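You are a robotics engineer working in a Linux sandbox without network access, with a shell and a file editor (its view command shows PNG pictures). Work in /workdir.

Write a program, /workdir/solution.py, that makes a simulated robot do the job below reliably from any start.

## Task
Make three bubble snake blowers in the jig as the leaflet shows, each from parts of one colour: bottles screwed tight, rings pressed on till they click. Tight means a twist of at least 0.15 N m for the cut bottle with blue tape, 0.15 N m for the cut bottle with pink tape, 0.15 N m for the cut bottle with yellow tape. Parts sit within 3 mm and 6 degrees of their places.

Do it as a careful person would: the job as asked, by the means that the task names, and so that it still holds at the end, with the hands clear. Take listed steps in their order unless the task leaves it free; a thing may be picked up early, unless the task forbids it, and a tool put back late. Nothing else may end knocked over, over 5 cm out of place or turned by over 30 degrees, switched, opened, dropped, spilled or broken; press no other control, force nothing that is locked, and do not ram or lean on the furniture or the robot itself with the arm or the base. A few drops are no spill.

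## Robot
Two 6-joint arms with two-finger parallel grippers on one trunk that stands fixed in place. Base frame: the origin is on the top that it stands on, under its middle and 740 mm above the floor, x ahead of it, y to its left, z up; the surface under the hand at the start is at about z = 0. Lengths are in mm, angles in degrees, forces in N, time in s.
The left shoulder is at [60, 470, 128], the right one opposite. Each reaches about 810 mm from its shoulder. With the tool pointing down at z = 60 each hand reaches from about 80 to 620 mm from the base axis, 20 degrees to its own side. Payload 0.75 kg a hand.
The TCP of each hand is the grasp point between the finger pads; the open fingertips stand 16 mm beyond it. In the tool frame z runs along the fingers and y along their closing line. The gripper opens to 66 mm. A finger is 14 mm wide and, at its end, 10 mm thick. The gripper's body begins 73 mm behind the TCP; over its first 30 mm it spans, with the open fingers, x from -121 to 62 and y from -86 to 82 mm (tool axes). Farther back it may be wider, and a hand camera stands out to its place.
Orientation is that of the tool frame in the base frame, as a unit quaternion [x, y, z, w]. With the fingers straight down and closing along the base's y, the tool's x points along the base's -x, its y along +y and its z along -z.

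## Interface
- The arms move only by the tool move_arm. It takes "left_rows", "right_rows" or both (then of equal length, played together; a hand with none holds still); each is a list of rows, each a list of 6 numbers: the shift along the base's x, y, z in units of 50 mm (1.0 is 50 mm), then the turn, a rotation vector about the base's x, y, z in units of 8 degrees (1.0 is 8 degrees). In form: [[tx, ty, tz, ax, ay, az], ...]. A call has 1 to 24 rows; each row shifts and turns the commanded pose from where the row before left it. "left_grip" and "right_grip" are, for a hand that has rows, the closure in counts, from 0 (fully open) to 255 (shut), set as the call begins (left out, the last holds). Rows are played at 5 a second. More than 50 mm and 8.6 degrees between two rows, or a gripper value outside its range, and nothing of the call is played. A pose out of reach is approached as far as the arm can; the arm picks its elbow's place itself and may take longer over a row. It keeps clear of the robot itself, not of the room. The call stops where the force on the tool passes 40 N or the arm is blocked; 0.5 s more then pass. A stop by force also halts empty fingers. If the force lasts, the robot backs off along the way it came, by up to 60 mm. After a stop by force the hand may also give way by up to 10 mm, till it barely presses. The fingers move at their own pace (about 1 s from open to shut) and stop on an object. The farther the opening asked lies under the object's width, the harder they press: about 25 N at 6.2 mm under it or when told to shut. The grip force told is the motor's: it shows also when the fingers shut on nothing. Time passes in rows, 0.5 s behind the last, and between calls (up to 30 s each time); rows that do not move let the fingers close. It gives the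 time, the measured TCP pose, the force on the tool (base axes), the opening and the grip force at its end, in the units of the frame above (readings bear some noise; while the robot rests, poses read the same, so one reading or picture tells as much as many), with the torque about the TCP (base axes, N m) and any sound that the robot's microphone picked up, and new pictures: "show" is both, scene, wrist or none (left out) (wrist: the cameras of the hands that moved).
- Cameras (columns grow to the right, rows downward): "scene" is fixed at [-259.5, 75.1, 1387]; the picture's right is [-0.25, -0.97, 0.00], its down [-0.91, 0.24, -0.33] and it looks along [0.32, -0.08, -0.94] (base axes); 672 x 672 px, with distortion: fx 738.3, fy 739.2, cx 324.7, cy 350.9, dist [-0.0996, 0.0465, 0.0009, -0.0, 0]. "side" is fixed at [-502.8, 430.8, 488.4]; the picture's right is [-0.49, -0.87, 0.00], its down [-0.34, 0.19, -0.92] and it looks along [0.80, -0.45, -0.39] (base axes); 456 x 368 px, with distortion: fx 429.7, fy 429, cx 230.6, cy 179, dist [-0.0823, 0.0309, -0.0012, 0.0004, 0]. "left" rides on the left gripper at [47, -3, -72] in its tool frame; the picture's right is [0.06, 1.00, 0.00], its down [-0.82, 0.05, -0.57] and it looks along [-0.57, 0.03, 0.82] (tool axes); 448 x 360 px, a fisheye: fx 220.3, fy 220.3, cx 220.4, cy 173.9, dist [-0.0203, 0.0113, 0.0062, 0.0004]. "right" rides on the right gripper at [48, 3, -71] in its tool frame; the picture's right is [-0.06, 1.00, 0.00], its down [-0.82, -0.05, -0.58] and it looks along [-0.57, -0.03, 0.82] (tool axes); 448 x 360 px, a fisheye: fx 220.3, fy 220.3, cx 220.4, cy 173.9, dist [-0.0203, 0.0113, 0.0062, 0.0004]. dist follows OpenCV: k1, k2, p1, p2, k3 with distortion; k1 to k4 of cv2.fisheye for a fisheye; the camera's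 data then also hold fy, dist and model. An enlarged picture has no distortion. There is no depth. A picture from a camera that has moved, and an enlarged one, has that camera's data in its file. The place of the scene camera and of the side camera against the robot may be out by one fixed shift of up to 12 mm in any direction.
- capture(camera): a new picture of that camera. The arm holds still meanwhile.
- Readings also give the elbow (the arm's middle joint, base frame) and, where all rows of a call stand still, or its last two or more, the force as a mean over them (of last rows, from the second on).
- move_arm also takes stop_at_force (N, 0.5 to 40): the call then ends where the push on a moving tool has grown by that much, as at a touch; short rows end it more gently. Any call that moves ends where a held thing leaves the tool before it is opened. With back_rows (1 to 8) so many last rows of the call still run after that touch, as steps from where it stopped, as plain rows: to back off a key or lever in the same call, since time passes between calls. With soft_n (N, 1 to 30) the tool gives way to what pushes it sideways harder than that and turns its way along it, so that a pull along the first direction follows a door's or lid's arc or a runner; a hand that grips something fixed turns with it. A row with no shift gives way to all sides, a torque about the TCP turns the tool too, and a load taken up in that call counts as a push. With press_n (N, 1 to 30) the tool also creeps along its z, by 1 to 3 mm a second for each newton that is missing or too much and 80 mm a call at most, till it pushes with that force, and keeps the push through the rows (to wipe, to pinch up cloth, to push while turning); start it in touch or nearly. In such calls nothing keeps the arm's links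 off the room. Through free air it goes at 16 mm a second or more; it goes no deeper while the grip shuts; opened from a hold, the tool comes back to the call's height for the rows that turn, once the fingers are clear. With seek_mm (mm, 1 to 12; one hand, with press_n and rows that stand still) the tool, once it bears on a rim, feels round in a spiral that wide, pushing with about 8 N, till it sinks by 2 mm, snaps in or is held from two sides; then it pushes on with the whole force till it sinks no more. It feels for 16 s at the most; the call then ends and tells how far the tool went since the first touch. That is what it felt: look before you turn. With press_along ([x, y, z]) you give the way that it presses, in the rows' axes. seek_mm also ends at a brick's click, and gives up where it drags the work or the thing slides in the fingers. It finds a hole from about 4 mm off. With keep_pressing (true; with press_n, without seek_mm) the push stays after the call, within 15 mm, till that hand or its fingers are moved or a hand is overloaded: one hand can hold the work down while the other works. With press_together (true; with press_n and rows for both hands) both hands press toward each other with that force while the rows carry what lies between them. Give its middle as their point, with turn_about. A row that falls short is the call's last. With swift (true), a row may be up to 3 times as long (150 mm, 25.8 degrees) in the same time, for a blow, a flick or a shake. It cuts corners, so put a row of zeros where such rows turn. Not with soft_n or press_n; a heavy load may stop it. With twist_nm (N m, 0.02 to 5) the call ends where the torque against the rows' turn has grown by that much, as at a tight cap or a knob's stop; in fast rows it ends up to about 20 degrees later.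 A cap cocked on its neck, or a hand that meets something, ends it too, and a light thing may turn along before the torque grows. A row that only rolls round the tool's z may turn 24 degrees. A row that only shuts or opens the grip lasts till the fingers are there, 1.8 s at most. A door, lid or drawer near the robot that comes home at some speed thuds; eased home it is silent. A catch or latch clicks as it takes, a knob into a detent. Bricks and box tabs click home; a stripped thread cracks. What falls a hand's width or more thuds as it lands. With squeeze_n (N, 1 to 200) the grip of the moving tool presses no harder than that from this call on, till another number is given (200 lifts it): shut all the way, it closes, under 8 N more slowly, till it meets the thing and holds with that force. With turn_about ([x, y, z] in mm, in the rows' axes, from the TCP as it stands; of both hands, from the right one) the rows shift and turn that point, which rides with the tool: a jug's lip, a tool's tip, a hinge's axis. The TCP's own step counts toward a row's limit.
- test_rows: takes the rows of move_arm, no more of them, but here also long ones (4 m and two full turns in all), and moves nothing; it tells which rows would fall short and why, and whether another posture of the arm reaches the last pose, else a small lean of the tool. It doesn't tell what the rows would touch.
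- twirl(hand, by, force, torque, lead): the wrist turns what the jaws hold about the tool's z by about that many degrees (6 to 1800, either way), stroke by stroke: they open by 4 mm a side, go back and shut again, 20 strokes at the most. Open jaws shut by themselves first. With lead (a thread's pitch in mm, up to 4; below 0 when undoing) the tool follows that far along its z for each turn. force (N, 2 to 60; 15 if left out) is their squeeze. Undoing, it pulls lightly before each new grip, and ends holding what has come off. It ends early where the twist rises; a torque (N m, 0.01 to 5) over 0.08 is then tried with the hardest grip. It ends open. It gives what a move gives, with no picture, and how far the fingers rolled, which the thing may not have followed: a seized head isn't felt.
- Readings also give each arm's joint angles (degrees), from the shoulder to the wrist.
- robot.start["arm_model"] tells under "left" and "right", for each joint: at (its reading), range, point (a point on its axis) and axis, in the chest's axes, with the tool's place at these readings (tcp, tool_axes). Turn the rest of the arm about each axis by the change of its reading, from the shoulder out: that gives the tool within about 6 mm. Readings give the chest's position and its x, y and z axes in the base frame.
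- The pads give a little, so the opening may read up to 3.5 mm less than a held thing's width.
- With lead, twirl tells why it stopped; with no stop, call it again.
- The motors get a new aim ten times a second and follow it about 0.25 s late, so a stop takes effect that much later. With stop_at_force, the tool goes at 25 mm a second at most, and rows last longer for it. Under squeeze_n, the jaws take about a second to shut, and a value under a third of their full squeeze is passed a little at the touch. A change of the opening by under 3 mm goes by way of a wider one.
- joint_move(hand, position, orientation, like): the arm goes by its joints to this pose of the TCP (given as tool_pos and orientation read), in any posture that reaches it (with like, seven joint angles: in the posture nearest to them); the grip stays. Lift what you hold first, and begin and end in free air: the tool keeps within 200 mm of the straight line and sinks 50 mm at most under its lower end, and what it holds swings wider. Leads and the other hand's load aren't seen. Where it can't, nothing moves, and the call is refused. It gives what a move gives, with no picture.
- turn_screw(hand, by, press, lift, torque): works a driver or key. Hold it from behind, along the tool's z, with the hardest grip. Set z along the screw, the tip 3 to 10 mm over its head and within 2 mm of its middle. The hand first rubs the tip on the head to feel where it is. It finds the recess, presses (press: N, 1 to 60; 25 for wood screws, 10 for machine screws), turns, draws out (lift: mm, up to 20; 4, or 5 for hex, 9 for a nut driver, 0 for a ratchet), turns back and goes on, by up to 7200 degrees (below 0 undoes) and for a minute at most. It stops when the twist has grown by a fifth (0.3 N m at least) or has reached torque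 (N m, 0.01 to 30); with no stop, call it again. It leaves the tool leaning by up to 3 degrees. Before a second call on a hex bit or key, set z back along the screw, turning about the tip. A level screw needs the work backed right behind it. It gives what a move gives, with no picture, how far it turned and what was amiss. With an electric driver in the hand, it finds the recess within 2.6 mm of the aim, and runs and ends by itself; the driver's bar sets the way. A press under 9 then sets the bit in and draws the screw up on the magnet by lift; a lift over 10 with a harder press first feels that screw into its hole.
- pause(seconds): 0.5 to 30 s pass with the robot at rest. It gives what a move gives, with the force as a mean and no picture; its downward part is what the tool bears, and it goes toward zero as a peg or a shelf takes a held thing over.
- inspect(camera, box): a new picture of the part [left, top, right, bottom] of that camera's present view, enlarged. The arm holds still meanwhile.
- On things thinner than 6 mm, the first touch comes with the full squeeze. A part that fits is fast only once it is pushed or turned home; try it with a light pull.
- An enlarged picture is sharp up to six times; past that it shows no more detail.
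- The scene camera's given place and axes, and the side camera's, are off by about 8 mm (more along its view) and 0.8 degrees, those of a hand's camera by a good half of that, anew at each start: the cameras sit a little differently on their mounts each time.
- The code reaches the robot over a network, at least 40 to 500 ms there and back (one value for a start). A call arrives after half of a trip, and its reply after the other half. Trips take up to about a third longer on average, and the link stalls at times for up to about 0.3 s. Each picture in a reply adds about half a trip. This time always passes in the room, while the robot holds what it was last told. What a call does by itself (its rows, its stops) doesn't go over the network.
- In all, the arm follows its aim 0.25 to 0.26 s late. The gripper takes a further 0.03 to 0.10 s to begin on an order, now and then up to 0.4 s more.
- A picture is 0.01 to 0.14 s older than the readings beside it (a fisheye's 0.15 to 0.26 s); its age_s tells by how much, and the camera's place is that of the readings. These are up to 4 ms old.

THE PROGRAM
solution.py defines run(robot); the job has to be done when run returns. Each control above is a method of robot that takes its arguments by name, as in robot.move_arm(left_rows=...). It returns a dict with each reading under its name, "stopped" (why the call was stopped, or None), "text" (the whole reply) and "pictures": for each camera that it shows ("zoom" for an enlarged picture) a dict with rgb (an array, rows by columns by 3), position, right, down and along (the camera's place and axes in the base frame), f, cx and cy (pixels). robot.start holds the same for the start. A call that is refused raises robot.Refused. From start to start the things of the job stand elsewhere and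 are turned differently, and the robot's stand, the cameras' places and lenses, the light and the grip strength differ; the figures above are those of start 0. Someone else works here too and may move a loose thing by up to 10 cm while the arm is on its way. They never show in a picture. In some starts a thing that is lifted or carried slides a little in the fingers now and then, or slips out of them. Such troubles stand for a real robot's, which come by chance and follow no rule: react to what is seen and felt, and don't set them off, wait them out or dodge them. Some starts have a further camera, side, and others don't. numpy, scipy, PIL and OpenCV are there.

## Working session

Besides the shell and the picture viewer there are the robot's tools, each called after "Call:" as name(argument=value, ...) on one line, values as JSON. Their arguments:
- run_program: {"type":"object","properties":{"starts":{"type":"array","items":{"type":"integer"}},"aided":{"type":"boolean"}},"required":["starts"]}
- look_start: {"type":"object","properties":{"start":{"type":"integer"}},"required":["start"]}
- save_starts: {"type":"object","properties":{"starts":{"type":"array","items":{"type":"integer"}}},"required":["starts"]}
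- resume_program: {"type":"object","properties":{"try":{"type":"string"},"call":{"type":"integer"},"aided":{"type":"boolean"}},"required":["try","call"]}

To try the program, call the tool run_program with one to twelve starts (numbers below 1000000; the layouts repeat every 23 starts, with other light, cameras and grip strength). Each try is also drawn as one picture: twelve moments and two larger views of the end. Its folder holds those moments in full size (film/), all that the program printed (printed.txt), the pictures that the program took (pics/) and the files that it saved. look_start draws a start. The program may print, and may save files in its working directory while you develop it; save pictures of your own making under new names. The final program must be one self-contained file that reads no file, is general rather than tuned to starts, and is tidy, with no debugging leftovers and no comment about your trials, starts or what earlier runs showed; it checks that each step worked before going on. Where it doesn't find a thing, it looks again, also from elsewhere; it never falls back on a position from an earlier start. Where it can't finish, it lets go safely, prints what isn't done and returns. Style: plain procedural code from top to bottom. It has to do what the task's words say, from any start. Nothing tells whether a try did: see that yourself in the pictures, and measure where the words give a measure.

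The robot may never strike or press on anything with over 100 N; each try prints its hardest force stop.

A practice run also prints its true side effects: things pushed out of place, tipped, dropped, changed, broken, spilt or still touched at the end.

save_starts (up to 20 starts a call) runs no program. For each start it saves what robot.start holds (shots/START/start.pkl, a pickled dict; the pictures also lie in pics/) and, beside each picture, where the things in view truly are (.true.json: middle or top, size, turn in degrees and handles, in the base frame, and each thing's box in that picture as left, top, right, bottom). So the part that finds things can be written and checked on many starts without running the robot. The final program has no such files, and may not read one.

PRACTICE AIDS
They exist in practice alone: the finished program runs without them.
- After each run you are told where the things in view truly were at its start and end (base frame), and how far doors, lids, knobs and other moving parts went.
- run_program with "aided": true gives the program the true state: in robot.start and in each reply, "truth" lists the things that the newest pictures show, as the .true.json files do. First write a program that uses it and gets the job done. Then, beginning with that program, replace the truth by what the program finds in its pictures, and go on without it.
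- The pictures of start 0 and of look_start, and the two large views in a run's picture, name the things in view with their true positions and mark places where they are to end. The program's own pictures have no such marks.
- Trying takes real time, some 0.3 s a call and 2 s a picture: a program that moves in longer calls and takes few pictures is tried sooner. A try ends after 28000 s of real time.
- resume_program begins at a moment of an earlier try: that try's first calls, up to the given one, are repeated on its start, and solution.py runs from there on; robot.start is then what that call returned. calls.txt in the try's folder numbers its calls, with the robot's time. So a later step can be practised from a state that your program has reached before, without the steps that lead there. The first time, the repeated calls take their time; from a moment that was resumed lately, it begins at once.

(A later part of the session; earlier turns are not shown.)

```bash
cd /workdir && cat src/a_*.py src/b_*.py
```

```text
"""Assemble three bubble snake blowers in the jig.

The hand cameras survey the table, which also calibrates the arms. Every part is then
looked at closely, picked up, measured in the hand, put in its place and checked.
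Lengths are in mm and angles in degrees. Poses are 4 x 4 matrices in the base frame; the
origin of a part lies on its axis at its lower end, as it sits in the finished blower.
"""
import itertools

import cv2
import numpy as np
from numpy.linalg import inv, norm
from scipy.optimize import least_squares
from scipy.sparse.csgraph import dijkstra
from scipy.spatial import ConvexHull, cKDTree
from scipy.spatial.transform import Rotation

# ---------------------------------------------------------------- poses and arms

SIDE = {'left': 1, 'right': -1}
UP = np.array([0., 0., 1.])
DOWN = np.diag([-1., 1., -1.])
SHOULDER = np.array([60., 470., 128.])
UPPER_ARM = np.array([60., 0., 300.])
FOREARM, HAND = 300., 200.


def unit(v):
    v = np.asarray(v, float)
    return v / (norm(v, axis=-1, keepdims=True) + 1e-12)


def rot(vector):
    return cv2.Rodrigues(np.radians(np.asarray(vector, float)))[0]


def rotvec(R):
    return Rotation.from_matrix(R).as_rotvec(degrees=True)


def pose(R=np.eye(3), p=(0, 0, 0)):
    T = np.eye(4)
    T[:3, :3], T[:3, 3] = R, p
    return T


def shift(x=0., y=0., z=0.):
    return pose(p=(x, y, z))


def spin(angle):
    return pose(rot([0, 0, angle]))


def apply(T, points):
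    return np.asarray(points, float) @ T[:3, :3].T + T[:3, 3]


def nudge(T, step, pivot):
    """T shifted by step[:3] and turned by step[3:] about the point pivot."""
    R = rot(step[3:])
    return pose(R @ T[:3, :3], R @ (T[:3, 3] - pivot) + pivot + step[:3])


def bearing(v):
    return np.degrees(np.arctan2(v[1], v[0]))


def lean(T):
    """The angle between a pose's z and the vertical."""
    return np.degrees(np.arccos(np.clip(T[2, 2], -1, 1)))


def levelled(T):
    return shift(*T[:3, 3]) @ spin(bearing(T[:3, 0]))


def pointing(p, heading=0., tilt=0.):
    """A tool pose at p: fingers down, then raised by tilt toward the heading."""
    return pose(rot([0, 0, heading]) @ rot([0, -tilt, 0]) @ DOWN, p)


def links(hand, q):
    """The poses of the upper arm, the forearm and the tool at joint angles q."""
    s = SIDE[hand]
    upper = pose(rot([0, 0, -s * q[0]]) @ rot([0, q[1], 0]), SHOULDER * [1, s, 1])
    fore = upper @ pose(rot([0, q[2], 0]), UPPER_ARM)
    wrist = rot([0, 0, -s * q[3]]) @ rot([0, q[4], 0]) @ rot([0, 0, -s * q[5]])
    return upper, fore, fore @ pose(wrist, wrist[:, 2] * HAND + UP * FOREARM)


def forward(hand, q):
    return links(hand, q)[2]


def inverse(hand, T):
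    """Joint angles for the tool pose T, or None where it is out of reach."""
    s, upper = SIDE[hand], norm(UPPER_ARM)
    w = T[:3, 3] - T[:3, 2] * HAND - SHOULDER * [1, s, 1]
    cos = (w @ w - upper ** 2 - FOREARM ** 2) / (2 * upper * FOREARM)
    if abs(cos) > 1:
        return None
    bend = np.arccos(cos)
    slope = np.arctan2(norm(w[:2]), w[2]) - np.arctan2(FOREARM * np.sin(bend), upper + FOREARM * cos)
    crook = np.arctan2(UPPER_ARM[0], UPPER_ARM[2])
    M = (rot([0, 0, bearing(w)]) @ rot([0, np.degrees(slope + bend), 0])).T @ T[:3, :3]
    return np.degrees([-s * np.arctan2(w[1], w[0]), slope - crook, bend + crook,
                       -s * np.arctan2(M[1, 2], M[0, 2]), np.arccos(np.clip(M[2, 2], -1, 1)),
                       -s * np.arctan2(M[2, 1], -M[2, 0])])


def read_pose(reply, hand):
    R = Rotation.from_quat(reply[hand + '_orientation']).as_matrix()
    return pose(R, reply[hand + '_tool_pos'])


def read_joints(reply, hand):
    q = inverse(hand, read_pose(reply, hand))
    return np.delete(reply[hand + '_joint angles'], 2) if q is None else q


# ---------------------------------------------------------------- cameras

def view_of(picture):
    """A picture with its camera's pose as given (T) and nothing masked out (blind)."""
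    axes = np.array([picture['right'], picture['down'], picture['along']], float).T
    T = pose(Rotation.from_matrix(axes).as_matrix(), picture['position'])
    return dict(picture, T=T, fy=picture.get('fy', picture['f']), cache={},
                blind=np.zeros(picture['rgb'].shape[:2], np.float32))


def fisheye(view, angle):
    return angle * np.polyval(np.r_[view['dist'][3::-1], 1], angle ** 2)


def project(view, points):
    X = (np.asarray(points, float) - view['T'][:3, 3]) @ view['T'][:3, :3]
    x, y, z = X[..., 0], X[..., 1], X[..., 2]
    if view.get('model') == 'fisheye':
        r = np.hypot(x, y) + 1e-9
        gain = fisheye(view, np.arctan2(r, z)) / r
    else:
        gain = 1 / np.maximum(z, 1.)
        if view.get('dist') is not None:
            gain = gain * np.polyval([view['dist'][1], view['dist'][0], 1], (x * x + y * y) * gain ** 2)
    return np.stack([view['f'] * gain * x + view['cx'], view['fy'] * gain * y + view['cy']], -1)


def rays(view, pixels):
    xy = (np.asarray(pixels, float) - [view['cx'], view['cy']]) / [view['f'], view['fy']]
    r = norm(xy, axis=-1, keepdims=True) + 1e-9
    angle = np.arctan(r)
    if view.get('dist') is not None:
        angles = np.linspace(0, 1.5 if view['model'] == 'fisheye' else .9, 200)
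        fan = apply(view['T'], 100 * np.c_[np.sin(angles), 0 * angles, np.cos(angles)])
        angle = np.interp(r, (project(view, fan)[:, 0] - view['cx']) / view['f'], angles)
    return np.concatenate([xy / r * np.sin(angle), np.cos(angle)], -1) @ view['T'][:3, :3].T


def eye_of(view):
    return view['T'][:3, 3]


def scale_at(view, point):
    """Pixels per mm."""
    return view['f'] / norm(point - eye_of(view))


def at_height(view, pixel, z):
    ray = rays(view, pixel)
    return eye_of(view) + ray * (z - eye_of(view)[2]) / min(ray[2], -1e-3)


def mesh(*axes):
    return np.stack(np.meshgrid(*axes), -1).astype(float)


def sample(image, pixels, outside=0.):
    pixels = np.asarray(pixels, np.float32)
    flat = pixels.reshape(len(pixels), -1, 2)
    values = cv2.remap(image, flat, None, cv2.INTER_LINEAR, borderValue=(outside,) * 3)
    return values.reshape(pixels.shape[:-1] + image.shape[2:])


def shown(view, pixels):
    return sample(view['blind'], pixels, 1.) < .3


# ---------------------------------------------------------------- shapes: lists of convex solids

def circle(radius, z, count, x=0.):
    a = (np.arange(count) + .5) * 2 * np.pi / count
    return np.c_[x + radius * np.cos(a), radius * np.sin(a), np.full(count, float(z))]


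def oblong(x0, x1, y0, y1, z):
    return [[x0, y0, z], [x1, y0, z], [x1, y1, z], [x0, y1, z]]


def prism(low, high, colour):
    """The solid between two polygons."""
    low, high = np.array(low, float), np.array(high, float)
    planes = np.unique(ConvexHull(np.vstack([low, high])).equations.round(6), axis=0)
    return dict(low=low, high=high, planes=planes, colour=colour, z=(low[0, 2], high[0, 2]))


def hexagon(z0, z1, apothem, colour, bore=0., x=0.):
    radius = apothem / np.cos(np.pi / 6)
    solid = prism(circle(radius, z0, 6, x), circle(radius, z1, 6, x), colour)
    if bore:
        solid['hole'] = hexagon(z0, z1, bore, colour, x=x)
    return solid


def tube(z0, z1, radius, colour, top=None, bore=0., x=0.):
    """A round solid along z; top is its upper radius where that differs."""
    low, high = circle(radius, z0, 24, x), circle(top or radius, z1, 24, x)
    solid = prism(low, high, colour) if top else dict(low=low, high=high, colour=colour, z=(z0, z1))
    solid.update(radii=(radius, top or radius), axis=np.array([x, 0., 0.]))
    if bore:
        solid['hole'] = tube(z0, z1, bore, colour, x=x)
    return solid


def shape_of(kind, colour):
    """What can be seen of a part: of a clear bottle, only its tape and its collar."""
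    if kind == 'mouthpiece':
        return [tube(0, 1.4, 11.2, colour), tube(1.4, 5.9, 11.2, colour, top=8.6), tube(5.9, 20, 8.6, colour),
                hexagon(20, 29.7, 19, colour), tube(29.7, 43.8, 17.7, colour, bore=14.4)]
    if kind == 'valve':
        return [tube(0, 1.5, 13, colour), tube(1.5, 23.5, 7.45, colour), tube(23.5, 25.6, 7.45, colour, top=5)]
    if kind == 'bottle':
        return [dict(tube(58.8, 79.3, 24.1, colour, bore=23.7), clear=True), tube(17.5, 19.5, 14.5, 'collar', bore=12)]
    if kind == 'hood':
        return [tube(0, 22, 27.5, colour, top=26.2)]
    return [tube(0, 11, 29.5, 'glossy ' + colour, bore=27), tube(11, 13.8, 29.5, 'glossy ' + colour, bore=22)]


def finger_shape(width, whole=False):
    """The fingers in the tool frame: their tips, or all that the hand camera sees of them."""
    levels = [(16, 5.2, 0, .1), (-22, 13.4, 1, 14.4)] + [(-53, 28, 2, 27), (-73, 28, 2, 30)] * whole
    shape = []
    for s in (1, -1):
        cuts = [oblong(3.3 - x, 3.3 + x, s * (width / 2 + inner), s * (width / 2 + outer), z)
                for z, x, inner, outer in levels]
        shape += [prism(low, high, 'black') for low, high in zip(cuts[1:], cuts)]
    return shape


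def board(length, width, height):
    return prism(*(oblong(-length / 2, length / 2, -width / 2, width / 2, z) for z in (0, height)), 'wood')


def socket_at(x):
    return [hexagon(12, 32.6, 25.1, 'white', 12.8, x), hexagon(32.6, 41.2, 25.1, 'white', 19.85, x)]


RIBS = [tube(z, z, 23.4, 'rib') for z in np.arange(52.5, 110, 7.6)] + [tube(116, 116, 23.85, 'rib')]  # a bottle's pale lines
SOCKETS = {'blue': 105., 'pink': 0., 'yellow': -105.}  # along the jig's x, which points to the left
SOCKET = socket_at(0)
JIG = sum(map(socket_at, SOCKETS.values()), [board(310, 83.6, 12)])
PEG_BOARD = [board(250, 70, 14)] + [tube(14, 34, 8, 'wood', x=x) for x in (-85, 0, 85)]
LEAFLET = [prism(oblong(0, 190, -210, 210, 4), oblong(125.5, 128, -210, 210, 273), 'paper')]


def middle_of(shape):
    """The middle of a shape and half its greatest extent."""
    corners = np.vstack([solid[end] for solid in shape for end in ('low', 'high')])
    return (corners.min(0) + corners.max(0)) / 2, np.ptp(corners, axis=0).max() / 2


def crossing(solid, origin, D, grow):
    """Where the rays origin + t * D enter and leave a solid."""
    if 'planes' in solid:
        normals, offsets = solid['planes'][:, :3], solid['planes'][:, 3]
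        along = D @ normals.T + 1e-12
        t = (grow - offsets - normals @ origin) / along
        return np.where(along < 0, t, -np.inf).max(1), np.where(along > 0, t, np.inf).min(1)
    o = origin - solid['axis']
    a = D[:, 0] ** 2 + D[:, 1] ** 2 + 1e-9
    b = D[:, :2] @ o[:2] / a
    square = b * b - (o[:2] @ o[:2] - (solid['radii'][0] + grow) ** 2) / a
    half = np.where(square > 0, np.sqrt(np.abs(square)), -1e6)
    ends = (np.add(solid['z'], [-grow, grow]) - o[2])[:, None] / (D[:, 2] + 1e-12)
    return np.maximum(-b - half, ends.min(0)), np.minimum(-b + half, ends.max(0))


def first_hit(shape, eye, points, grow=0.):
    """Where the rays from eye through points (t = 1) first meet a shape, and on which solid."""
    hits = []
    for solid in shape:
        enter, leave = crossing(solid, eye, points - eye, grow)
        if 'hole' in solid:
            a, b = crossing(solid['hole'], eye, points - eye, abs(grow) + .01)
            enter = np.where((a <= enter) & (enter < b), b, enter)
        hits.append(np.where((enter < leave) & (leave > 0), enter, np.inf))
    t = np.min(hits, axis=0)
    return t, np.where(np.isinf(t), -1, np.argmin(hits, axis=0))


def along_lines(A, B, step):
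    """Points on the lines from A to B, and the direction at each."""
    counts = (norm(B - A, axis=1) / step).astype(int)
    i = np.repeat(np.arange(len(A)), counts)
    t = (np.arange(len(i)) - np.repeat(np.cumsum(counts) - counts, counts) + 1) / (counts[i] + 1)
    return A[i] + t[:, None] * (B - A)[i], unit(B - A)[i]


def edges_of(solid, eye, step):
    """Points and directions along a solid's edges, and along its outline as seen from eye."""
    edges = []
    for part in [solid] + ([solid['hole']] if 'hole' in solid else []):
        if 'radii' in part:
            for radius, z in zip(part['radii'], part['z']):
                points = circle(radius, z, int(2 * np.pi * radius / step) + 4)
                edges.append((points + part['axis'], unit(np.cross(UP, points))))
        else:
            edges += [along_lines(part[end], np.roll(part[end], 1, 0), step) for end in ('low', 'high')]
    if 'radii' not in solid:
        return edges + [along_lines(solid['low'], solid['high'], step)]
    (r0, r1), (z0, z1), e = solid['radii'], solid['z'], eye - solid['axis']
    cos = (r0 + (r1 - r0) * (e[2] - z0) / (z1 - z0)) / (norm(e[:2]) + 1e-9)
    if abs(cos) < 1:
        a = np.arctan2(e[1], e[0]) + np.array([-1, 1]) * np.arccos(cos)
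        out = np.c_[np.cos(a), np.sin(a), 0 * a]
        edges.append(along_lines(solid['axis'] + out * r0 + UP * z0, solid['axis'] + out * r1 + UP * z1, step))
    return edges


def visible_edges(shape, eye, step):
    """Edge points, their normals, the colour on either side, and which side is a top face."""
    ribs = [circle(solid['radii'][0], solid['z'][0], 70) for solid in shape if solid['colour'] == 'rib']
    if ribs:
        P = np.vstack(ribs)
        lines = P, unit(np.cross(np.cross(UP, P), P - eye)), np.full((len(P), 2), 'rib'), np.zeros(len(P))
        return tuple(map(np.concatenate, zip(lines, visible_edges(shape[:-len(ribs)], eye, step))))
    P, D = map(np.vstack, zip(*(edge for solid in shape for edge in edges_of(solid, eye, step))))
    keep = (first_hit(shape, eye, P, -.3)[0] - 1) * norm(P - eye, axis=1) > -2.5
    P, D = P[keep], D[keep]
    N = unit(np.cross(D, P - eye))
    names = np.array([solid['colour'] for solid in shape] + [''])
    tops = np.array([solid['z'][1] for solid in shape] + [np.inf])
    depth, colours, top = [], [], []
    for beside in (P + .6 * N, P - .6 * N):
        t, index = first_hit(shape, eye, beside)
        t = np.minimum(t, 9)
        depth.append((t - 1) * norm(P - eye, axis=1))
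        colours.append(names[index])
        top.append((np.abs(eye[2] + t * (beside[:, 2] - eye[2]) - tops[index]) < .02) & (np.abs(depth[-1]) < 4))
    seam = (colours[0] == colours[1]) & (top[0] == top[1]) & (np.abs(D[:, 2]) < .5) & (np.abs(depth[0] - depth[1]) < 3)
    keep = (np.maximum(*depth) > -1.5) & ~seam & ((colours[0] != '') | (colours[1] != ''))
    return P[keep], N[keep], np.stack(colours, 1)[keep], (1. * top[0] - top[1])[keep]
```

```bash
cd /workdir && cat src/c_*.py src/d_*.py
```

```text
# ---------------------------------------------------------------- seeing

# hue, its tolerance and the least strength of a patch of that colour
COLOURS = {'blue': (200, 14, .25), 'pink': (-29, 24, .2), 'yellow': (49, 11, .22),
           'orange': (16, 9, .35), 'wood': (33, 11, .15)}


def blurred(view, sigma):
    if sigma not in view['cache']:
        view['cache'][sigma] = cv2.GaussianBlur(view['rgb'].astype(np.float32), (0, 0), sigma)
    return view['cache'][sigma]


def standing_out(image, size):
    """How much brighter each pixel is than its surroundings, for features under size pixels wide."""
    return cv2.morphologyEx(image, cv2.MORPH_TOPHAT, np.ones((int(size) | 1,) * 2))


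def likeness(view, colour):
    """How strongly each pixel has the colour; for a glossy colour, glare counts too."""
    if colour not in view['cache']:
        h, s, v = cv2.split(cv2.cvtColor(blurred(view, .6) / 255, cv2.COLOR_RGB2HSV))
        if colour == 'black':
            like = 2 * np.clip(.45 - v, 0, 1)
        elif colour == 'collar':
            like = 1.5 * standing_out(v * (1 - s), view['f'] / 25) / (v * (1 - s) + .2)
        elif colour.startswith('glossy'):
            glare = np.clip((v - .72) / .15, 0, 1) * np.clip(standing_out(v, view['f'] / 10) / .15, 0, 1)
            hue = COLOURS[colour.split()[1]][0]
            tinted = np.exp(-(np.minimum(np.abs((h - hue + 180) % 360 - 180), 1500 * s) / 35) ** 4)
            like = np.maximum(likeness(view, colour.split()[1]), .45 * glare * tinted)
        else:
            hue, tolerance, _ = COLOURS[colour]
            like = s * v / (v + .06) * np.exp(-(((h - hue + 180) % 360 - 180) / tolerance) ** 4 / 2)
        view['cache'][colour] = like.astype(np.float32)
    return view['cache'][colour]


def silhouette(view, shape, T, corner, size, step=1):
    """A shape drawn into a window of the view; what shows through a clear wall counts half."""
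    def filled(points):
        pixels = np.clip((project(view, apply(T, points)) - corner) / step, -3000, 3000)
        polygon = cv2.convexHull(np.round(pixels * 16).astype(np.int32))
        return cv2.fillConvexPoly(np.zeros(size[::-1], np.uint8), polygon, 1, shift=4)

    height = (eye_of(view) - T[:3, 3]) @ T[:3, 2]
    image = np.zeros(size[::-1], np.float32)
    for solid in shape:
        body = filled(np.vstack([solid['low'], solid['high']])).astype(np.float32)
        if 'hole' in solid and not solid['z'][0] < height < solid['z'][1]:
            ends = filled(solid['hole']['low']), filled(solid['hole']['high'])
            body *= 1 - ends[0] * ends[1]
            if solid.get('clear'):
                body *= 1 - .5 * ends[int(height > solid['z'][0])]
        image = np.maximum(image, body)
    return image


def mask_out(view, shape, T, margin=2):
    """Mark the pixels that a shape covers as blind."""
    height, width = view['blind'].shape
    eye = apply(inv(T), eye_of(view))
    D = rays(view, mesh(np.arange(1, width + 2, 3), np.arange(1, height + 2, 3))) @ T[:3, :3]
    hit = np.isfinite(first_hit(shape, eye, eye + 100 * D.reshape(-1, 3), margin / 2)[0])
    mask = cv2.resize(hit.reshape(D.shape[:2]).astype(np.float32), None, fx=3, fy=3)
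    view['blind'] = np.maximum(view['blind'], mask[:height, :width])


def overlap(view, shape, T, slide=0):
    """How well a shape's colour fills its silhouette, from 0 to 1, at the best of the picture shifts
    up to slide pixels. Also gives that shift and the share of the silhouette that is in sight."""
    colour = shape[0]['colour']
    shape = [solid for solid in shape if solid['colour'] == colour]
    middle, extent = middle_of(shape)
    middle = apply(T, middle)
    centre = np.round(project(view, middle))
    radius = np.abs(project(view, middle + 1.4 * extent * np.vstack([np.eye(3), -np.eye(3)])) - centre).max() + 4
    if radius > 600 or (middle - eye_of(view)) @ view['T'][:3, 2] < 20:
        return 0., np.zeros(2), 0.
    step = 1 + int(radius) // 40
    half, slide = int(radius / step), int(slide / step)
    drawn = silhouette(view, shape, T, centre - half * step, (2 * half + 1, 2 * half + 1), step)
    near = cv2.dilate(np.ceil(drawn), np.ones((7, 7)))
    offsets = np.arange(-half - slide, half + slide + 1) * step
    pixels = centre + mesh(offsets, offsets)
    least = COLOURS[colour.split()[-1]][2]
    seen = shown(view, pixels).astype(np.float32)
    found = np.clip(sample(likeness(view, colour), pixels) / least * .6 - .3, 0, 1).astype(np.float32) * seen
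    both, around, sight = (cv2.matchTemplate(a, b, cv2.TM_CCORR)
                           for a, b in ((found, drawn), (found ** 2, near), (seen, drawn ** 2)))
    total = (drawn ** 2).sum() + 1e-6
    match = both ** 2 / (np.maximum(sight, .6 * total) * (around + .01 * total))
    row, column = np.unravel_index(match.argmax(), match.shape)
    return float(match[row, column]), np.array([column - slide, row - slide]) * step, sight[row, column] / total


def edge_peaks(view, pixels, normals, offsets, colours, top):
    """Strength and place of the picture's edges along each normal, favouring the expected colours."""
    step = offsets[1] - offsets[0]
    line = pixels[:, None] + normals[:, None] * offsets[:, None]
    image = blurred(view, round(float(np.clip(.6 * step, .6, 2)), 1))
    a, b = (sample(image, line + k * normals[:, None] * max(.7, .7 * step)) for k in (1, -1))
    light = (a - b).mean(-1)
    strength = np.sqrt((light ** 2 + 2 * ((a - b - light[..., None]) ** 2).sum(-1)) / ((a + b).mean(-1) / 2 + 20))
    rib = colours[:, 0] == 'rib'
    if rib.any():
        image = blurred(view, round(float(np.clip(.6 * step, 1.4, 2)), 1))
        a, middle, b = (sample(image, line[rib] + k * normals[rib, None] * max(4, 1.2 * step)).min(-1) for k in (1, 0, -1))
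        strength[rib] = np.maximum(middle - (a + b) / 2 - .3 * np.abs(a - b), 0) / np.sqrt(middle + 20)
    before, after = np.roll(strength, 1, 1), np.roll(strength, -1, 1)
    peak = (strength >= before) & (strength > after)
    peak[:, [0, -1]] = False
    places = offsets + step * np.clip((before - after) / (2 * (before + after - 2 * strength) - 1e-9), -.5, .5)
    border = (colours[:, 0] != colours[:, 1]) & ~np.isin(colours, ['', 'white', 'paper']).all(1)
    top = top[:, None]
    gate = np.where(border[:, None], 0, np.where(rib[:, None] | (top * light > 0), 1, np.where(top == 0, .3, .12)))
    for colour in set(colours.ravel()) - {'', 'white', 'paper', 'rib'}:
        a, b = (sample(likeness(view, colour), line + k * normals[:, None] * max(1.8, 1.3 * step)) for k in (1, -1))
        A, B = (colours == colour).T[:, :, None]
        contrast = np.clip((2 * A - 1) * (a - b) / (np.maximum(a, b) + .12) * 1.7, .02, 1)
        gate = np.where(A & B, gate * .6 * np.clip(np.minimum(a, b) / .15, 0, 1), np.maximum(gate, (A ^ B) * contrast))
    return strength ** 2 / (strength ** 2 + 1) * peak * gate, places, border | rib


def edge_terms(view, edges, T, pivot, sigma, hidden):
    """For the edge points in sight: how a step of the pose moves them, and the edges found near them."""
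    X = apply(T, edges[0])
    pixels = project(view, X)
    ok = shown(view, pixels) & ((X - eye_of(view)) @ view['T'][:3, 2] > 10)
    if hidden:
        ok &= ~hidden(view, X)
    if ok.sum() < 12:
        return None
    X, pixels, N = X[ok], pixels[ok], edges[1][ok] @ T[:3, :3].T
    G = np.stack([project(view, X + .05 * axis) - pixels for axis in np.eye(3)], -1) / .05
    tangents = unit(np.einsum('nij,nj->ni', G, np.cross(N, unit(X - eye_of(view)))))
    normals = tangents[:, ::-1] * [1, -1]
    normals *= np.sign(np.einsum('ni,nij,nj->n', normals, G, N))[:, None]
    gradient = np.einsum('ni,nij->nj', normals, G)
    offsets = np.arange(-12, 13) * max(.5, sigma / 4)
    strength, places, border = edge_peaks(view, pixels, normals, offsets, edges[2][ok], edges[3][ok])
    return np.c_[gradient, np.radians(np.cross(X - pivot, gradient))] / sigma, strength, places / sigma, border


def fit(views, shape, prior, spread, reach, hidden=None):
    """Fit a shape's edges to the views, looking up to reach mm away from the prior pose.

    spread: how far the prior may be off (three shifts, three turns), or its covariance.
    Gives the pose and how much of its outline was found, from 0 to 1."""
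    middle, extent = middle_of(shape)
    stiffness = inv(spread if np.ndim(spread) == 2 else np.diag(np.square(spread)))
    scales = [scale_at(view, apply(prior, middle)) for view in views]
    rounds = 2 + max(0, int(np.ceil(np.log(reach * max(scales) / 1.3) / np.log(1.6))))
    T, known, support = prior, {}, 0.
    for level in range(rounds):
        pivot, terms = apply(T, middle), []
        for i, (view, scale) in enumerate(zip(views, scales)):
            eye = apply(inv(T), eye_of(view))
            if i not in known or norm(eye - known[i][0]) > .03 * norm(eye):
                known[i] = eye, visible_edges(shape, eye, np.clip(2.5 / scale, extent / 50, extent / 8))
            terms.append(edge_terms(view, known[i][1], T, pivot, max(.5, reach * scale / 2 / 1.6 ** level), hidden))
        if not any(terms):
            return T, 0.
        J, strength, places, border = map(np.concatenate, zip(*filter(None, terms)))
        off = np.r_[pivot - apply(prior, middle), rotvec(T[:3, :3] @ prior[:3, :3].T)]
        step = np.zeros(6)
        for _ in range(6):
            weights = strength * np.exp(-(places - (J @ step)[:, None]) ** 2 / 4.5)
            total = weights.sum(1)
            A = J.T * total / (total + .25) / 6
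            step = np.linalg.solve(A @ J + stiffness, A @ ((weights * places).sum(1) / (total + 1e-9)) - stiffness @ off)
        found = np.minimum(total, 1)[border if border.any() else slice(None)]
        T, support = nudge(T, step, pivot), float(found.sum() / max(len(found), 40))
    return T, support


# ---------------------------------------------------------------- finding parts and calibrating

# outlines as (z, radius)
PROFILES = {'mouthpiece': [(0, 11.2), (6, 8.6), (19, 8.6), (20, 21), (29.7, 21), (30, 17.7), (43.8, 17.7)],
            'valve': [(0, 13), (1.5, 13), (2, 7.5), (25, 7.5)],
            'bottle': [(0, 13), (16, 14.5), (24, 14.5), (36, 20.5), (50, 24), (116, 24)],
            'hood': [(0, 27.5), (22, 26.2)],
            'ring': [(0, 29.5), (13.8, 29.5)]}
PARTS = [(kind, 'orange' if kind == 'valve' else colour) for kind in PROFILES for colour in SOCKETS]
SHAPES = {part: shape_of(*part) for part in PARTS}
LYING = {'mouthpiece': 95, 'valve': 103, 'bottle': 90}  # how far a part leans when it lies on the table
UPRIGHT = {kind: [np.eye(3)] for kind in PROFILES}
TIPPED = {kind: [rot([0, 0, yaw]) @ rot([0, tilt, 0]) for tilt in tilts for yaw in range(0, 360, step)]
          for kind, tilts, step in (('mouthpiece', [95], 30), ('valve', [103], 30), ('bottle', [48, 70, 90], 20),
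                                    ('hood', [20], 60), ('ring', [20], 60))}


def height_of(kind):
    return PROFILES[kind][-1][0]


def radius_of(kind):
    return max(radius for _, radius in PROFILES[kind])


def centre_of(thing):
    """The middle of a thing's coloured portion."""
    coloured = [solid for solid in SHAPES[thing['part']] if solid['colour'] != 'collar']
    return apply(thing['T'], middle_of(coloured)[0])


def lowest(kind, T):
    z, radius = np.array(PROFILES[kind]).T
    return (T[2, 3] + z * T[2, 2] - radius * norm(T[:2, 2])).min()


def on_table(kind, R, spot=(0, 0)):
    """The pose of a part that rests on the table in the attitude R, with its middle over a spot."""
    T = pose(R, -R[:, 2] * height_of(kind) / 2)
    return shift(*spot, -lowest(kind, T)) @ T


def patches(view, colour):
    """Middle pixel and size of each patch of a colour that may be a part on the table."""
    mask = ((likeness(view, colour) > COLOURS[colour][2]) & (view['blind'] < .3)).astype(np.uint8)
    _, _, stats, middles = cv2.connectedComponentsWithStats(cv2.morphologyEx(mask, cv2.MORPH_CLOSE, np.ones((3, 3))))
    for stat, pixel in zip(stats[1:], middles[1:]):
        p = at_height(view, pixel, 20)
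        scale = scale_at(view, p)
        if -120 < p[0] < 720 and abs(p[1]) < 760 and scale > .38 and stat[4] > max(16, 80 * scale ** 2):
            yield pixel, stat[2:4].max()


def guesses(view, pixel, size, parts, attitudes):
    """The few parts and poses on the table whose silhouettes suit a patch best."""
    found = []
    for part, R in ((part, R) for part in parts for R in attitudes[part[0]]):
        resting = on_table(part[0], R)
        middle = centre_of(dict(part=part, T=resting))
        T = shift(*at_height(view, pixel, middle[2]) - middle) @ resting
        match, offset, _ = overlap(view, SHAPES[part], T, max(size / 2, 26 * scale_at(view, T[:3, 3])))
        found.append(dict(part=part, T=shift(*at_height(view, pixel + offset, middle[2]) - middle) @ resting, match=match))
    found.sort(key=lambda guess: -guess['match'])
    return [guess for guess in found[:4] if guess['match'] > max(.4, found[0]['match'] - .15)]


def collar_seen(views, T):
    """How plainly the views show a bottle's white collar where the pose T puts it."""
    band = np.array([circle(14.5, z, 24) for z in np.arange(12.5, 21, 2)])
    X, outward, scores = apply(T, band), band * [1, 1, 0] @ T[:3, :3].T, []
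    for view in views:
        pixels = project(view, X)
        facing = shown(view, pixels) & ((outward * unit(eye_of(view) - X)).sum(-1) > 3)
        scores.append(((sample(likeness(view, 'collar'), pixels) * facing).sum(1) / np.maximum(facing.sum(1), 5)).max())
    return np.mean(scores)


def fit_part(views, guess, spread, reach):
    """A guess fitted to the views, along with the poses that it is easily mistaken for."""
    kind, starts = guess['part'][0], [guess['T']]
    reversible = kind == 'bottle' and lean(guess['T']) > 60
    if kind == 'mouthpiece':
        starts.append(guess['T'] @ spin(30))
    if reversible:
        starts.append(guess['T'] @ pose(rot([0, 180, 0]), 2 * apply(inv(guess['T']), centre_of(guess))))
    fits = [fit(views, SHAPES[guess['part']], T, spread, reach) for T in starts]
    T, support = max(fits, key=lambda f: f[1] + (collar_seen(views, f[0]) if reversible else 0))
    return dict(part=guess['part'], T=T, support=support, socket=None)


def sightings(view):
    """The upright parts that one view shows beyond doubt, with their middles in the camera's frame."""
    seen = []
    for colour in {colour for _, colour in PARTS}:
        parts = sorted({part for part in PARTS if part[1] == colour})
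        for pixel, size in patches(view, colour):
            best = guesses(view, pixel, size, parts, UPRIGHT)[:1]
            if best and best[0]['match'] > .6 and best[0]['part'][0] != 'bottle':
                thing = fit_part([view], best[0], [25, 25, 12, 3, 3, 20], 5)
                match, _, sight = overlap(view, SHAPES[thing['part']], thing['T'])
                if match > .75 and sight > .9:
                    seen.append(dict(thing, view=view, local=apply(inv(view['T']), centre_of(thing))))
    return seen


def true_camera(arm, view):
    return forward(arm['hand'], view['joints'] + arm['offsets']) @ view['on_tool'] @ arm['mount']


def calibrate(arms, views):
    """Find each arm's joint offsets and camera mount from parts that were seen more than once."""
    seen = [sighting for view in views for sighting in sightings(view)]
    local = np.array([sighting['local'] for sighting in seen]).reshape(-1, 3)
    distance = norm(local, axis=1, keepdims=True)
    which = np.array([[view is sighting['view'] for view in views].index(True) for sighting in seen], int)
    heights = np.array([height_of(sighting['part'][0]) / 2 for sighting in seen])
    spread = np.r_[np.tile([1.5, 1.5, 1.5, 3, 3, 4, 6, 6, 6, .6, .6, .6], 2), .02]

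    def cameras(x):
        for arm, values in zip(arms.values(), x[:-1].reshape(2, 12)):
            arm.update(offsets=values[:6], mount=pose(rot(values[9:]), values[6:9]))
        return np.array([true_camera(arms[view['hand']], view) for view in views])[which]

    def places(x):
        C = cameras(x)
        directions = np.einsum('nij,nj->ni', C[:, :3, :3], unit(local))
        return C[:, :3, 3] + directions * distance * (1 + x[-1]), directions

    def residuals(x, together):
        points, directions = places(x)
        flat = points + directions * ((heights - points[:, 2]) / directions[:, 2])[:, None]
        weights = together * (directions[:, 2] / distance[:, 0]) ** 2
        miss = points - weights @ flat / weights.sum(1, keepdims=True)
        deep = (miss * directions).sum(1, keepdims=True)
        tips = [apply(arm['on_tool'] @ arm['mount'], arm['tcp']) / 1.5 for arm in arms.values()]
        return np.r_[(deep / (.02 * distance)).ravel(), ((miss - deep * directions) / (.004 * distance)).ravel(),
                     x / spread, np.ravel(tips)]

    x = np.zeros(len(spread))
    same = np.array([[a['part'] == b['part'] for a in seen] for b in seen]).reshape(len(seen), len(seen))
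    for gate in (45, 20, 8):
        points = places(x)[0][:, :2]
        together = same & (norm(points[:, None] - points, axis=-1) < gate)
        x = least_squares(residuals, x, args=(together,), loss='cauchy', f_scale=gate / 5, x_scale=spread).x
    cameras(x)
    for view in views:
        view['T'] = true_camera(arms[view['hand']], view)
    return [int((together.sum(1) > 1)[[s['view']['hand'] == hand for s in seen]].sum()) for hand in arms]


def find_fingers(arm, views):
    """Find the TCP in the hand camera's frame from the fingers' outlines."""
    arm['on_tool'] = views[0]['on_tool']
    fixed = [dict(view, T=arm['on_tool']) for view in views]
    T, _ = fit(fixed, finger_shape(views[0]['width']), np.eye(4), [5, 5, 5, .3, .3, .3], 10, lambda _, X: X[:, 2] < -17)
    arm['tcp'] = apply(inv(arm['on_tool']), T[:3, 3])


def mask_fingers(arm, view):
    R = (view['on_tool'] @ arm['mount'])[:3, :3].T
    mask_out(view, finger_shape(view['width'], True), view['T'] @ pose(R, arm['tcp']))
    if view.get('model') == 'fisheye':
        height, width = view['blind'].shape
        view['blind'][norm(mesh(np.arange(width), np.arange(height)) - [view['cx'], view['cy']], axis=-1) > 1.02 * view['f']] = 1


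def hand_view(arm, reply, picture):
    """A hand camera's picture, placed where the camera truly is."""
    view = view_of(picture)
    q = read_joints(reply, arm['hand'])
    view.update(hand=arm['hand'], joints=q, on_tool=inv(forward(arm['hand'], q)) @ view['T'],
                width=reply[arm['hand'] + '_gripper_width'])
    view['T'] = true_camera(arm, view)
    return view
```

```bash
cd /workdir && cat src/e_*.py src/f_*.py
```

```text
def in_sight(views, thing, count=5):
    """The views that show a thing best."""
    middle = centre_of(thing)
    near = [view for view in views if scale_at(view, middle) > .35 and shown(view, project(view, [middle]))[0]]
    return sorted(near, key=lambda view: -scale_at(view, middle))[:count]


def judge(views, guess):
    """A guess fitted to all views that show it, and its merit: how well they bear it out."""
    slack = 3 if lean(guess['T']) < 10 else 12
    near = in_sight(views, guess)
    if not near:
        return dict(guess, merit=0.)
    thing = fit_part(near, guess, [15, 15, 2 * slack, slack, slack, 20], 7)
    results = [overlap(view, SHAPES[thing['part']], thing['T'], 2) for view in in_sight(views, thing, 8)]
    matches = sorted((match for match, _, sight in results if sight > .7), reverse=True)
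    best = matches[:max(2, len(matches) - 2)]
    sunk = max(0, abs(lowest(thing['part'][0], thing['T']) - 6) - 12)
    thing['merit'] = sum(best) / (len(best) + .25) + thing['support'] - sunk / 40 - .1 * (lean(thing['T']) > 10)
    return thing


def tidied(T):
    """A pose, levelled where it is nearly upright."""
    return levelled(T) if lean(T) < 6 else T


def covers(thing, view, pixel):
    """Whether a pixel lies on a thing's coloured portion."""
    return norm(np.cross(centre_of(thing) - eye_of(view), rays(view, pixel))) < radius_of(thing['part'][0]) + 3


def find_parts(views, wanted, known):
    """Look for the wanted parts in the views, among the patches that the known things don't explain."""
    found, options, wanted = [], [], list(wanted)
    for attitudes, enough in ((UPRIGHT, 1.2), (TIPPED, .8)):
        spots = [(view, colour, *patch) for view in views for colour in {colour for _, colour in wanted}
                 for patch in patches(view, colour)]
        for view, colour, pixel, size in sorted(spots, key=lambda spot: -spot[3]):
            sure = known + found + [option for option in options if option['merit'] > 1.2]
            if not any(thing['part'][1] == colour and covers(thing, view, pixel) for thing in sure):
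                parts = sorted({part for part in wanted if part[1] == colour})
                options += [judge(views, guess) for guess in guesses(view, pixel, size, parts, attitudes)]
        for option in sorted(options, key=lambda option: -option['merit']):
            apart = all(norm(centre_of(option) - centre_of(thing)) > 22 for thing in known + found)
            if option['merit'] > enough and option['part'] in wanted and apart:
                wanted.remove(option['part'])
                found.append(dict(option, T=tidied(option['T'])))
    return found


def averaged(views, feature, points):
    """The mean of a picture feature at points in space, over the views that show them."""
    total, count = 0., 1e-3
    for view in views:
        pixels = project(view, points)
        weight = shown(view, pixels) * np.clip(650 - norm(points - eye_of(view), axis=-1), 0, 200) / 200
        total, count = total + weight * sample(feature(view), pixels), count + weight
    return total / np.maximum(count, .5)


def find_boards(views):
    """The jig and the peg board, each as pose and support, from a top view of the wood on the table."""
    ground = mesh(np.arange(-150, 850, 4), np.arange(-850, 850, 4))
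    window = mesh(np.arange(-180, 181, 4), np.arange(-180, 181, 4))
    wood = averaged(views, lambda view: np.clip(likeness(view, 'wood') / .1 - .7, 0, 1),
                    np.concatenate([ground, np.full_like(ground[..., :1], 13)], -1)).astype(np.float32) - .3

    def outside(shape, T, points):
        return (np.abs((points - T[:2, 3]) @ T[:2, :2]) - shape[0]['high'][2, :2]).max(-1)

    def best_place(shape, wood):
        best = (-np.inf,)
        for yaw in range(0, 180, 3):
            out = outside(shape, spin(yaw), window)
            score = cv2.matchTemplate(wood, np.where(out < 0, 1, -1 * (out < 12)).astype(np.float32), cv2.TM_CCORR)
            row, column = np.unravel_index(score.argmax(), score.shape)
            best = max(best, (score[row, column], yaw, *ground[row + 45, column + 45]))
        guess = shift(*best[2:]) @ spin(best[1])
        near = [view for view in views if scale_at(view, guess[:3, 3]) > .5] or views
        T, support = fit(near, shape, guess, [8, 8, .3, .1, .1, 3], 8)
        return (T, support), np.where(outside(shape, T, ground) < 8, np.float32(0), wood)

    first, rest = best_place(JIG, wood)
    second, other_rest = best_place(JIG, rest)
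    if second[1] > first[1]:
        first, rest = second, np.where(other_rest == rest, wood, np.float32(0))
    return first, best_place(PEG_BOARD, rest)[0]


def find_leaflet(views):
    """The pose of the leaflet's stand: its sheet is printed on, and lighter than what surrounds it."""
    foot, top = LEAFLET[0]['low'][0] * [1, 0, 1], LEAFLET[0]['high'][0] * [1, 0, 1]

    def on_sheet(across, up):
        points = mesh(across, up).reshape(-1, 2)
        return foot + points[:, 1:] * unit(top - foot) + points[:, :1] * [0, 1, 0]

    def border(out):
        return np.vstack([on_sheet([-210 - out, 210 + out], np.linspace(20, 277, 8)),
                          on_sheet(np.linspace(-190, 190, 8), [-out, 297 + out])])

    def grey(view):
        return np.log(blurred(view, .6).mean(-1) + 20)

    def busy(view):
        return cv2.blur(np.clip(standing_out(-grey(view), 7) * 6 - .3, 0, 1), (9, 9))

    def placed(points, places):
        return np.array([apply(shift(x, y) @ spin(yaw), points) for x, y, yaw in places])

    places = mesh(np.arange(440, 620, 20), np.arange(-460, 460, 15), [-12, 0, 12]).reshape(-1, 3)
    score = averaged(views, busy, placed(on_sheet(np.linspace(-190, 190, 9), np.linspace(30, 270, 5)), places)).mean(1)
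    best = places[score.argmax()] * [1, 1, 0]
    for step, counts in ((10, (7, 14, 4)), (4, (4, 4, 4))):
        places = best + mesh(*(np.arange(-n, n + 1) for n in counts)).reshape(-1, 3) * step * [1, 1, .35]
        inside, outside = placed(border(-.8 * step), places), placed(border(.8 * step), places)
        score = 0.
        for view in views:
            a, b = project(view, inside), project(view, outside)
            score += (np.clip(sample(grey(view), a) - sample(grey(view), b), -.1, .25) * (shown(view, a) & shown(view, b))).sum(1)
        best = places[score.argmax()]
    return fit(views, LEAFLET, shift(*best[:2]) @ spin(best[2]), [4, 4, .3, .1, .1, 1.5], 5)[0]

# ---------------------------------------------------------------- keeping clear of things

LIMITS = np.array([[-165, -95, 20, -160, 8, -160], [165, 62, 150, 160, 121, 160]])
LEVERS = np.array([8, 8, 7, 2.5, 3.5, 2])  # about how far the hand moves for a degree of each joint
# boxes round the hand as x, |y| and z ranges in the tool frame; the y of a finger counts from its inner face
FINGER_BOXES = np.array([[-4, 10, 0, 10, 0, 16], [-10, 17, 0, 15, -20, 0], [-19, 25, 0, 22, -42, -20], [-28, 31, 0, 28, -73, -42]])
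BODY_BOXES = np.array([[-28, 28, 0, 86, -103, -73], [20, 63, 0, 16, -103, -70], [-121, -28, 0, 25, -142, -93],
                       [-36, 36, 0, 42, -230, -100]])


def skin(profile, step, margin=0.):
    """Points (x, y, z, margin) on the surface of a round body with an outline of (z, radius)."""
    outline = np.array([(profile[0][0], 0), *profile, (profile[-1][0], 0)], float)
    rings = [p for a, b in zip(outline, outline[1:]) for p in np.linspace(a, b, int(norm(b - a) / step) + 1, endpoint=False)]
    points = np.vstack([circle(radius, z, int(2 * np.pi * radius / step) + 1) for z, radius in rings])
    return np.c_[points, np.full(len(points), margin)]


def slab(low, high, step, margin=0.):
    """Points (x, y, z, margin) on the top and the sides of the solid between two oblongs."""
    faces = [high] + [[low[i], low[i - 1], high[i - 1], high[i]] for i in range(4)]
    points = []
    for a, b, c, d in faces:
        across = int(norm(b - a) / step) + 2
        points.append(np.linspace(np.linspace(a, b, across), np.linspace(d, c, across), int(norm(d - a) / step) + 2).reshape(-1, 3))
    return np.c_[np.vstack(points), np.full(len(np.vstack(points)), margin)]


def moved(T, points):
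    return np.c_[apply(T, points[:, :3]), points[:, 3]]


SKINS = {kind: skin(profile, 8) for kind, profile in PROFILES.items()}
ROBOT_SKIN = np.vstack([skin([(0, 52), (60, 48), (62, 34), (95, 34)], 14, 5),
                        moved(pose(rot([0, -14, 0]), [0, 0, 80]), skin([(0, 20), (500, 20)], 20, 14))] +
                       [moved(shift(60, y), skin([(0, 105), (14, 105), (15, 68), (80, 68), (81, 55), (165, 55)], 18, 8))
                        for y in (-SHOULDER[1], SHOULDER[1])])


def furniture_skin(job):
    sockets = [moved(shift(x), skin([(12, 28), (41.2, 28)], 8)) for x in SOCKETS.values()]
    pegs = [moved(shift(*peg['axis']), skin([(14, 8), (34, 8)], 8)) for peg in PEG_BOARD[1:]]
    return np.vstack([ROBOT_SKIN, moved(job['leaflet'], slab(LEAFLET[0]['low'], LEAFLET[0]['high'], 18, 7)),
                      moved(job['jig'], np.vstack([slab(JIG[0]['low'], JIG[0]['high'], 10, 1)] + sockets)),
                      moved(job['peg board'], np.vstack([slab(PEG_BOARD[0]['low'], PEG_BOARD[0]['high'], 10, 1)] + pegs))])


def obstacles(job, *leave_out):
    return np.vstack([job['furniture']] + [moved(thing['T'], SKINS[thing['part'][0]]) for thing in job['things']
                                           if not any(thing is other for other in leave_out)])


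def hand_room(tool, width, points):
    """The distance from the hand, open to width, to the nearest of the points or to the table."""
    boxes = np.vstack([FINGER_BOXES + np.array([0, 0, 1, 1, 0, 0]) * width / 2, BODY_BOXES])
    centres, halves = (boxes[:, 1::2] + boxes[:, ::2]) / 2, (boxes[:, 1::2] - boxes[:, ::2]) / 2
    up = tool[2, :3] * [1, -np.sign(tool[2, 1]), 1]
    table = (tool[2, 3] + centres @ up - halves @ np.abs(up)).min() + 5
    P = (points[:, :3] - tool[:3, 3]) @ tool[:3, :3]
    P[:, 1] = np.abs(P[:, 1])
    near = (P[:, 1] < 120) & (np.abs(P[:, 0] + 30) < 125) & (np.abs(P[:, 2] + 105) < 155)
    gaps = np.maximum(np.abs(P[near, None] - centres) - halves, 0)
    return min(table, (np.sqrt((gaps * gaps).sum(-1).min(1)) - points[near, 3]).min(initial=30))


def body_room(T, length, radius, points):
    """The distance from a cylinder along T's z to the nearest of the points."""
    P = (points[:, :3] - T[:3, 3]) @ T[:3, :3]
    side = np.maximum(np.hypot(P[:, 0], P[:, 1]) - radius, 0)
    return (np.hypot(side, np.maximum(np.abs(P[:, 2] - length / 2) - length / 2, 0)) - points[:, 3]).min(initial=1e3)


def part_room(kind, T, points):
    return body_room(T, height_of(kind), radius_of(kind), points)


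def arm_room(hand, q, width, points):
    """The least room round the hand and the forearm, the arm's own upper arm included."""
    upper, fore, tool = links(hand, q)
    own = np.c_[apply(upper, np.linspace(UP * 40, UP * 220, 7)), np.full(7, 32)]
    return min(hand_room(tool, width, np.vstack([points, own])), body_room(fore, FOREARM, 32, points[points[:, 2] > 60]))


def joints_for(arm, T):
    """The true joint angles that put the TCP at T, or None where the arm can't take them."""
    q = inverse(arm['hand'], T @ shift(*-tcp_offset(arm)))
    return q if q is not None and (q > LIMITS[0]).all() and (q < LIMITS[1]).all() else None


def tcp_offset(arm):
    return apply(arm['on_tool'] @ arm['mount'], arm['tcp']) if 'tcp' in arm else np.zeros(3)


def tool_of(arm):
    """Where the tool truly is."""
    return forward(arm['hand'], arm['q']) @ shift(*tcp_offset(arm))


def home_of(hand):
    return inverse(hand, pointing([270, 480 * SIDE[hand], 250]))


def between(a, b, step):
    return np.linspace(a, b, int(norm((b - a) * LEVERS) / step) + 2)[1:]


def other_arm(job, arm):
    return next(other for other in job['arms'].values() if other is not arm)


def room_gauge(job, arm):
    """A function that gives, for joint angles, the room round an arm and round what it holds."""
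    hand, held, other = arm['hand'], arm['held'], other_arm(job, arm)
    _, fore, tool = links(other['hand'], other['q'])
    points = np.vstack([obstacles(job, held), np.c_[apply(fore, np.linspace(0 * UP, FOREARM * UP, 6)), np.full(6, 50)],
                        np.c_[apply(tool, [[0, 0, -20], [-20, 0, -110]]), [70, 115]]])

    def room(q):
        gap = arm_room(hand, q, arm['width'], points)
        if held:
            T = forward(hand, q) @ arm['grip']
            gap = min(gap, part_room(held['part'][0], T, points), lowest(held['part'][0], T))
        return gap
    return room


def waypoints(arm, ends):
    """Joint angles to go by: over both ends of a move, and high over the table."""
    hand, nodes = arm['hand'], [home_of(arm['hand'])]
    for q, rise, share in itertools.product(ends, (35, 90, 170), (0, .12, .3)):
        T = forward(hand, q)
        inward = (SHOULDER * [1, SIDE[hand], 1] - T[:3, 3]) * [share, share, 0]
        nodes.append(joints_for(arm, shift(*inward + UP * rise) @ T))
    nodes += [q - [0, angle, 0, 0, 0, 0] for q in ends for angle in (5, 12, 24) if q[1] - angle > LIMITS[0, 1]]
    nodes += [joints_for(arm, pointing([x, y * SIDE[hand], 300], heading * SIDE[hand], 15))
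              for x, y, heading in itertools.product((180, 330), (120, 300), (-130, -50, 30))]
    return [q for q in nodes if q is not None]


def shortest(nodes, clear):
    """The hops of the shortest clear way from the first of the nodes to the second, or None."""
    cost, checked = norm((nodes[:, None] - nodes) * LEVERS, axis=-1) + 30, set()
    while True:
        length, before = dijkstra(cost, indices=1, return_predecessors=True)
        if np.isinf(length[0]):
            return None
        hops, node = [], 0
        while node != 1:
            hops.append((node, before[node]))
            node = before[node]
        for a, b in hops:
            if (a, b) not in checked and not all(clear(q) for q in between(nodes[a], nodes[b], 20)):
                cost[a, b] = cost[b, a] = np.inf
                break
            checked.add((a, b))
        else:
            return [(nodes[a], nodes[b]) for a, b in hops]


def route(job, arm, goal):
    """Joint angles that lead to the goal with room for the arm and for what it holds."""
    room = room_gauge(job, arm)
    ends = [(q, room(q)) for q in (arm['q'], goal)]
    for wanted in (22, 12, 5):
        def clear(q):
            return room(q) > min(wanted, *(gap - 2 + wanted / 180 * norm((q - end) * LEVERS) for end, gap in ends))

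        hops = shortest(np.array([arm['q'], goal, *filter(clear, waypoints(arm, (arm['q'], goal)))]), clear)
        if hops:
            return [q for a, b in hops for q in between(a, b, 30 if arm['held'] else 42)]
    raise RuntimeError('no free way for the %s arm' % arm['hand'])


# ---------------------------------------------------------------- moving

STILL = [0.] * 6


def play_at(q):
    """How far each joint's aim runs ahead of the joint when it moves; the shoulder's grows with its load."""
    return np.array([.12, np.clip(.47 + .013 * q[1], .3, .95), .45, .05, .08, .1])


def take_reading(job, reply):
    for hand, arm in job['arms'].items():
        arm.update(reply=reply, q=read_joints(reply, hand) + arm['offsets'], width=reply[hand + '_gripper_width'])
        if arm['held']:
            arm['held']['T'] = tool_of(arm) @ arm['grip']


def rows_for(arm, path):
    """Rows that lead the joints along a path, taking up each joint's play where it turns round."""
    rows, q = [], arm['q']
    for target in path:
        play = play_at(q)
        lead = np.where(np.abs(target - q) > .08, np.sign(target - q) * play, np.clip(arm['lead'], -play, play))
        A, B = (forward(arm['hand'], aim - arm['offsets']) for aim in (q + arm['lead'], target + lead))
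        row = np.r_[(B[:3, 3] - A[:3, 3]) / 50, rotvec(B[:3, :3] @ A[:3, :3].T) / 8]
        count = int(max(norm(row[:3]), norm(row[3:])) / .98) + 1
        rows += [(row / count).tolist()] * count
        q, arm['lead'] = target, lead
    return rows


def drive(job, paths, show=False, touching=False, **options):
    """Play a path of joint angles for each hand named; gives the last reply.

    In free air, a miss is made up for in later moves. In touch it is not, so the push stays bounded."""
    arms = [job['arms'][hand] for hand in paths]
    rows = {arm['hand'] + '_rows': rows_for(arm, paths[arm['hand']]) for arm in arms}
    count = max(1, max(map(len, rows.values())) + 2 * show)
    for first in range(0, count, 24):
        last = min(first + 24, count)
        reply = job['robot'].move_arm(**{key: (value + [STILL] * count)[first:last] for key, value in rows.items()},
                                      show='wrist' if show and last == count else 'none', **options)
        job['heard'] += str(reply.get('heard') or '')
        if reply['stopped']:
            break
    goals = [(paths[arm['hand']] or [arm['q']])[-1] for arm in arms]
    take_reading(job, reply)
    for arm, goal in zip(arms, goals):
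        limit = 0 if reply['stopped'] else np.inf if touching else play_at(goal)
        arm['lead'] = np.clip(arm['lead'] + goal - arm['q'], -limit, limit)
    if reply['stopped'] and 'torque' not in reply['stopped']:
        job['upset'] = True
        raise RuntimeError(reply['stopped'])
    return reply


def reaching(arm, T):
    """The joint angles for a tool pose that is at most a little outside the planned range."""
    q = inverse(arm['hand'], T @ shift(*-tcp_offset(arm)))
    if q is None:
        raise RuntimeError('out of reach of the %s arm' % arm['hand'])
    return q


def line_to(arm, goal, step):
    """Joint angles along the straight line from the tool's pose to the goal."""
    start = tool_of(arm)
    way = np.r_[goal[:3, 3] - start[:3, 3], rotvec(goal[:3, :3] @ start[:3, :3].T)]
    count = int(max(norm(way[:3]), 2 * norm(way[3:])) / step) + 1
    return [reaching(arm, nudge(start, way * k / count, start[:3, 3])) for k in range(1, count + 1)]


def glide(job, arm, goal, step=10., **options):
    return drive(job, {arm['hand']: line_to(arm, goal, step)}, **options)


def settle(job, arm, goal, point=(0, 0, 0), within=.8):
    """Come down in ever shorter steps till a point that rides with the tool is where the goal puts it.

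    The hand turns back up only where it is far too low, which keeps the joints' play taken up."""
    for _ in range(9):
        miss = apply(tool_of(arm), point) - apply(goal, point)
        twist = norm(rotvec(goal[:3, :3] @ tool_of(arm)[:3, :3].T))
        if miss[2] < -2 - 2 * within:
            glide(job, arm, shift(z=10) @ goal, 7)
        elif max(norm(miss[:2]), twist / 1.2, miss[2] / 1.3) < within:
            return True
        else:
            glide(job, arm, shift(z=min(miss[2], .25 * miss[2])) @ goal, 7)
    return False


def travel(job, arm, goal, **options):
    """Go by a free way to the tool pose or the joint angles goal."""
    q = goal if np.ndim(goal) == 1 else reaching(arm, goal)
    return drive(job, {arm['hand']: route(job, arm, q)}, **options)


def vantage(job, arm, tool, pivot):
    """A tool pose to look from: leaned about the pivot as far as the reach calls for, and raised till it has room."""
    room, axis = room_gauge(job, arm), unit(np.cross(UP, SHOULDER * [1, SIDE[arm['hand']], 1] - pivot))
    for rise, angle in itertools.product(range(0, 140, 15), range(0, 50, 4)):
        q = joints_for(arm, nudge(tool, np.r_[rise * UP, angle * axis], pivot))
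        if q is not None and q[2] > 35 and room(q) > 12:
            return q
    raise RuntimeError('no place for the %s hand to look from' % arm['hand'])


def set_fingers(job, arm, width, squeeze=200, **options):
    counts = int(np.clip(round(255 * (1 - width / 66)), 0, 255))
    return drive(job, {arm['hand']: []}, touching=True, squeeze_n=squeeze, **{arm['hand'] + '_grip': counts}, **options)


def look(job, arm, reply=None):
    """The hand camera's view: from a reply that holds its picture, or else a new one."""
    if not (reply and arm['hand'] in (reply.get('pictures') or ())):
        reply = job['robot'].capture(camera=arm['hand'])
    view = hand_view(arm, arm['reply'], reply['pictures'][arm['hand']])
    if 'tcp' in arm:
        arm['on_tool'] = view['on_tool']
        mask_fingers(arm, view)
    return view
```

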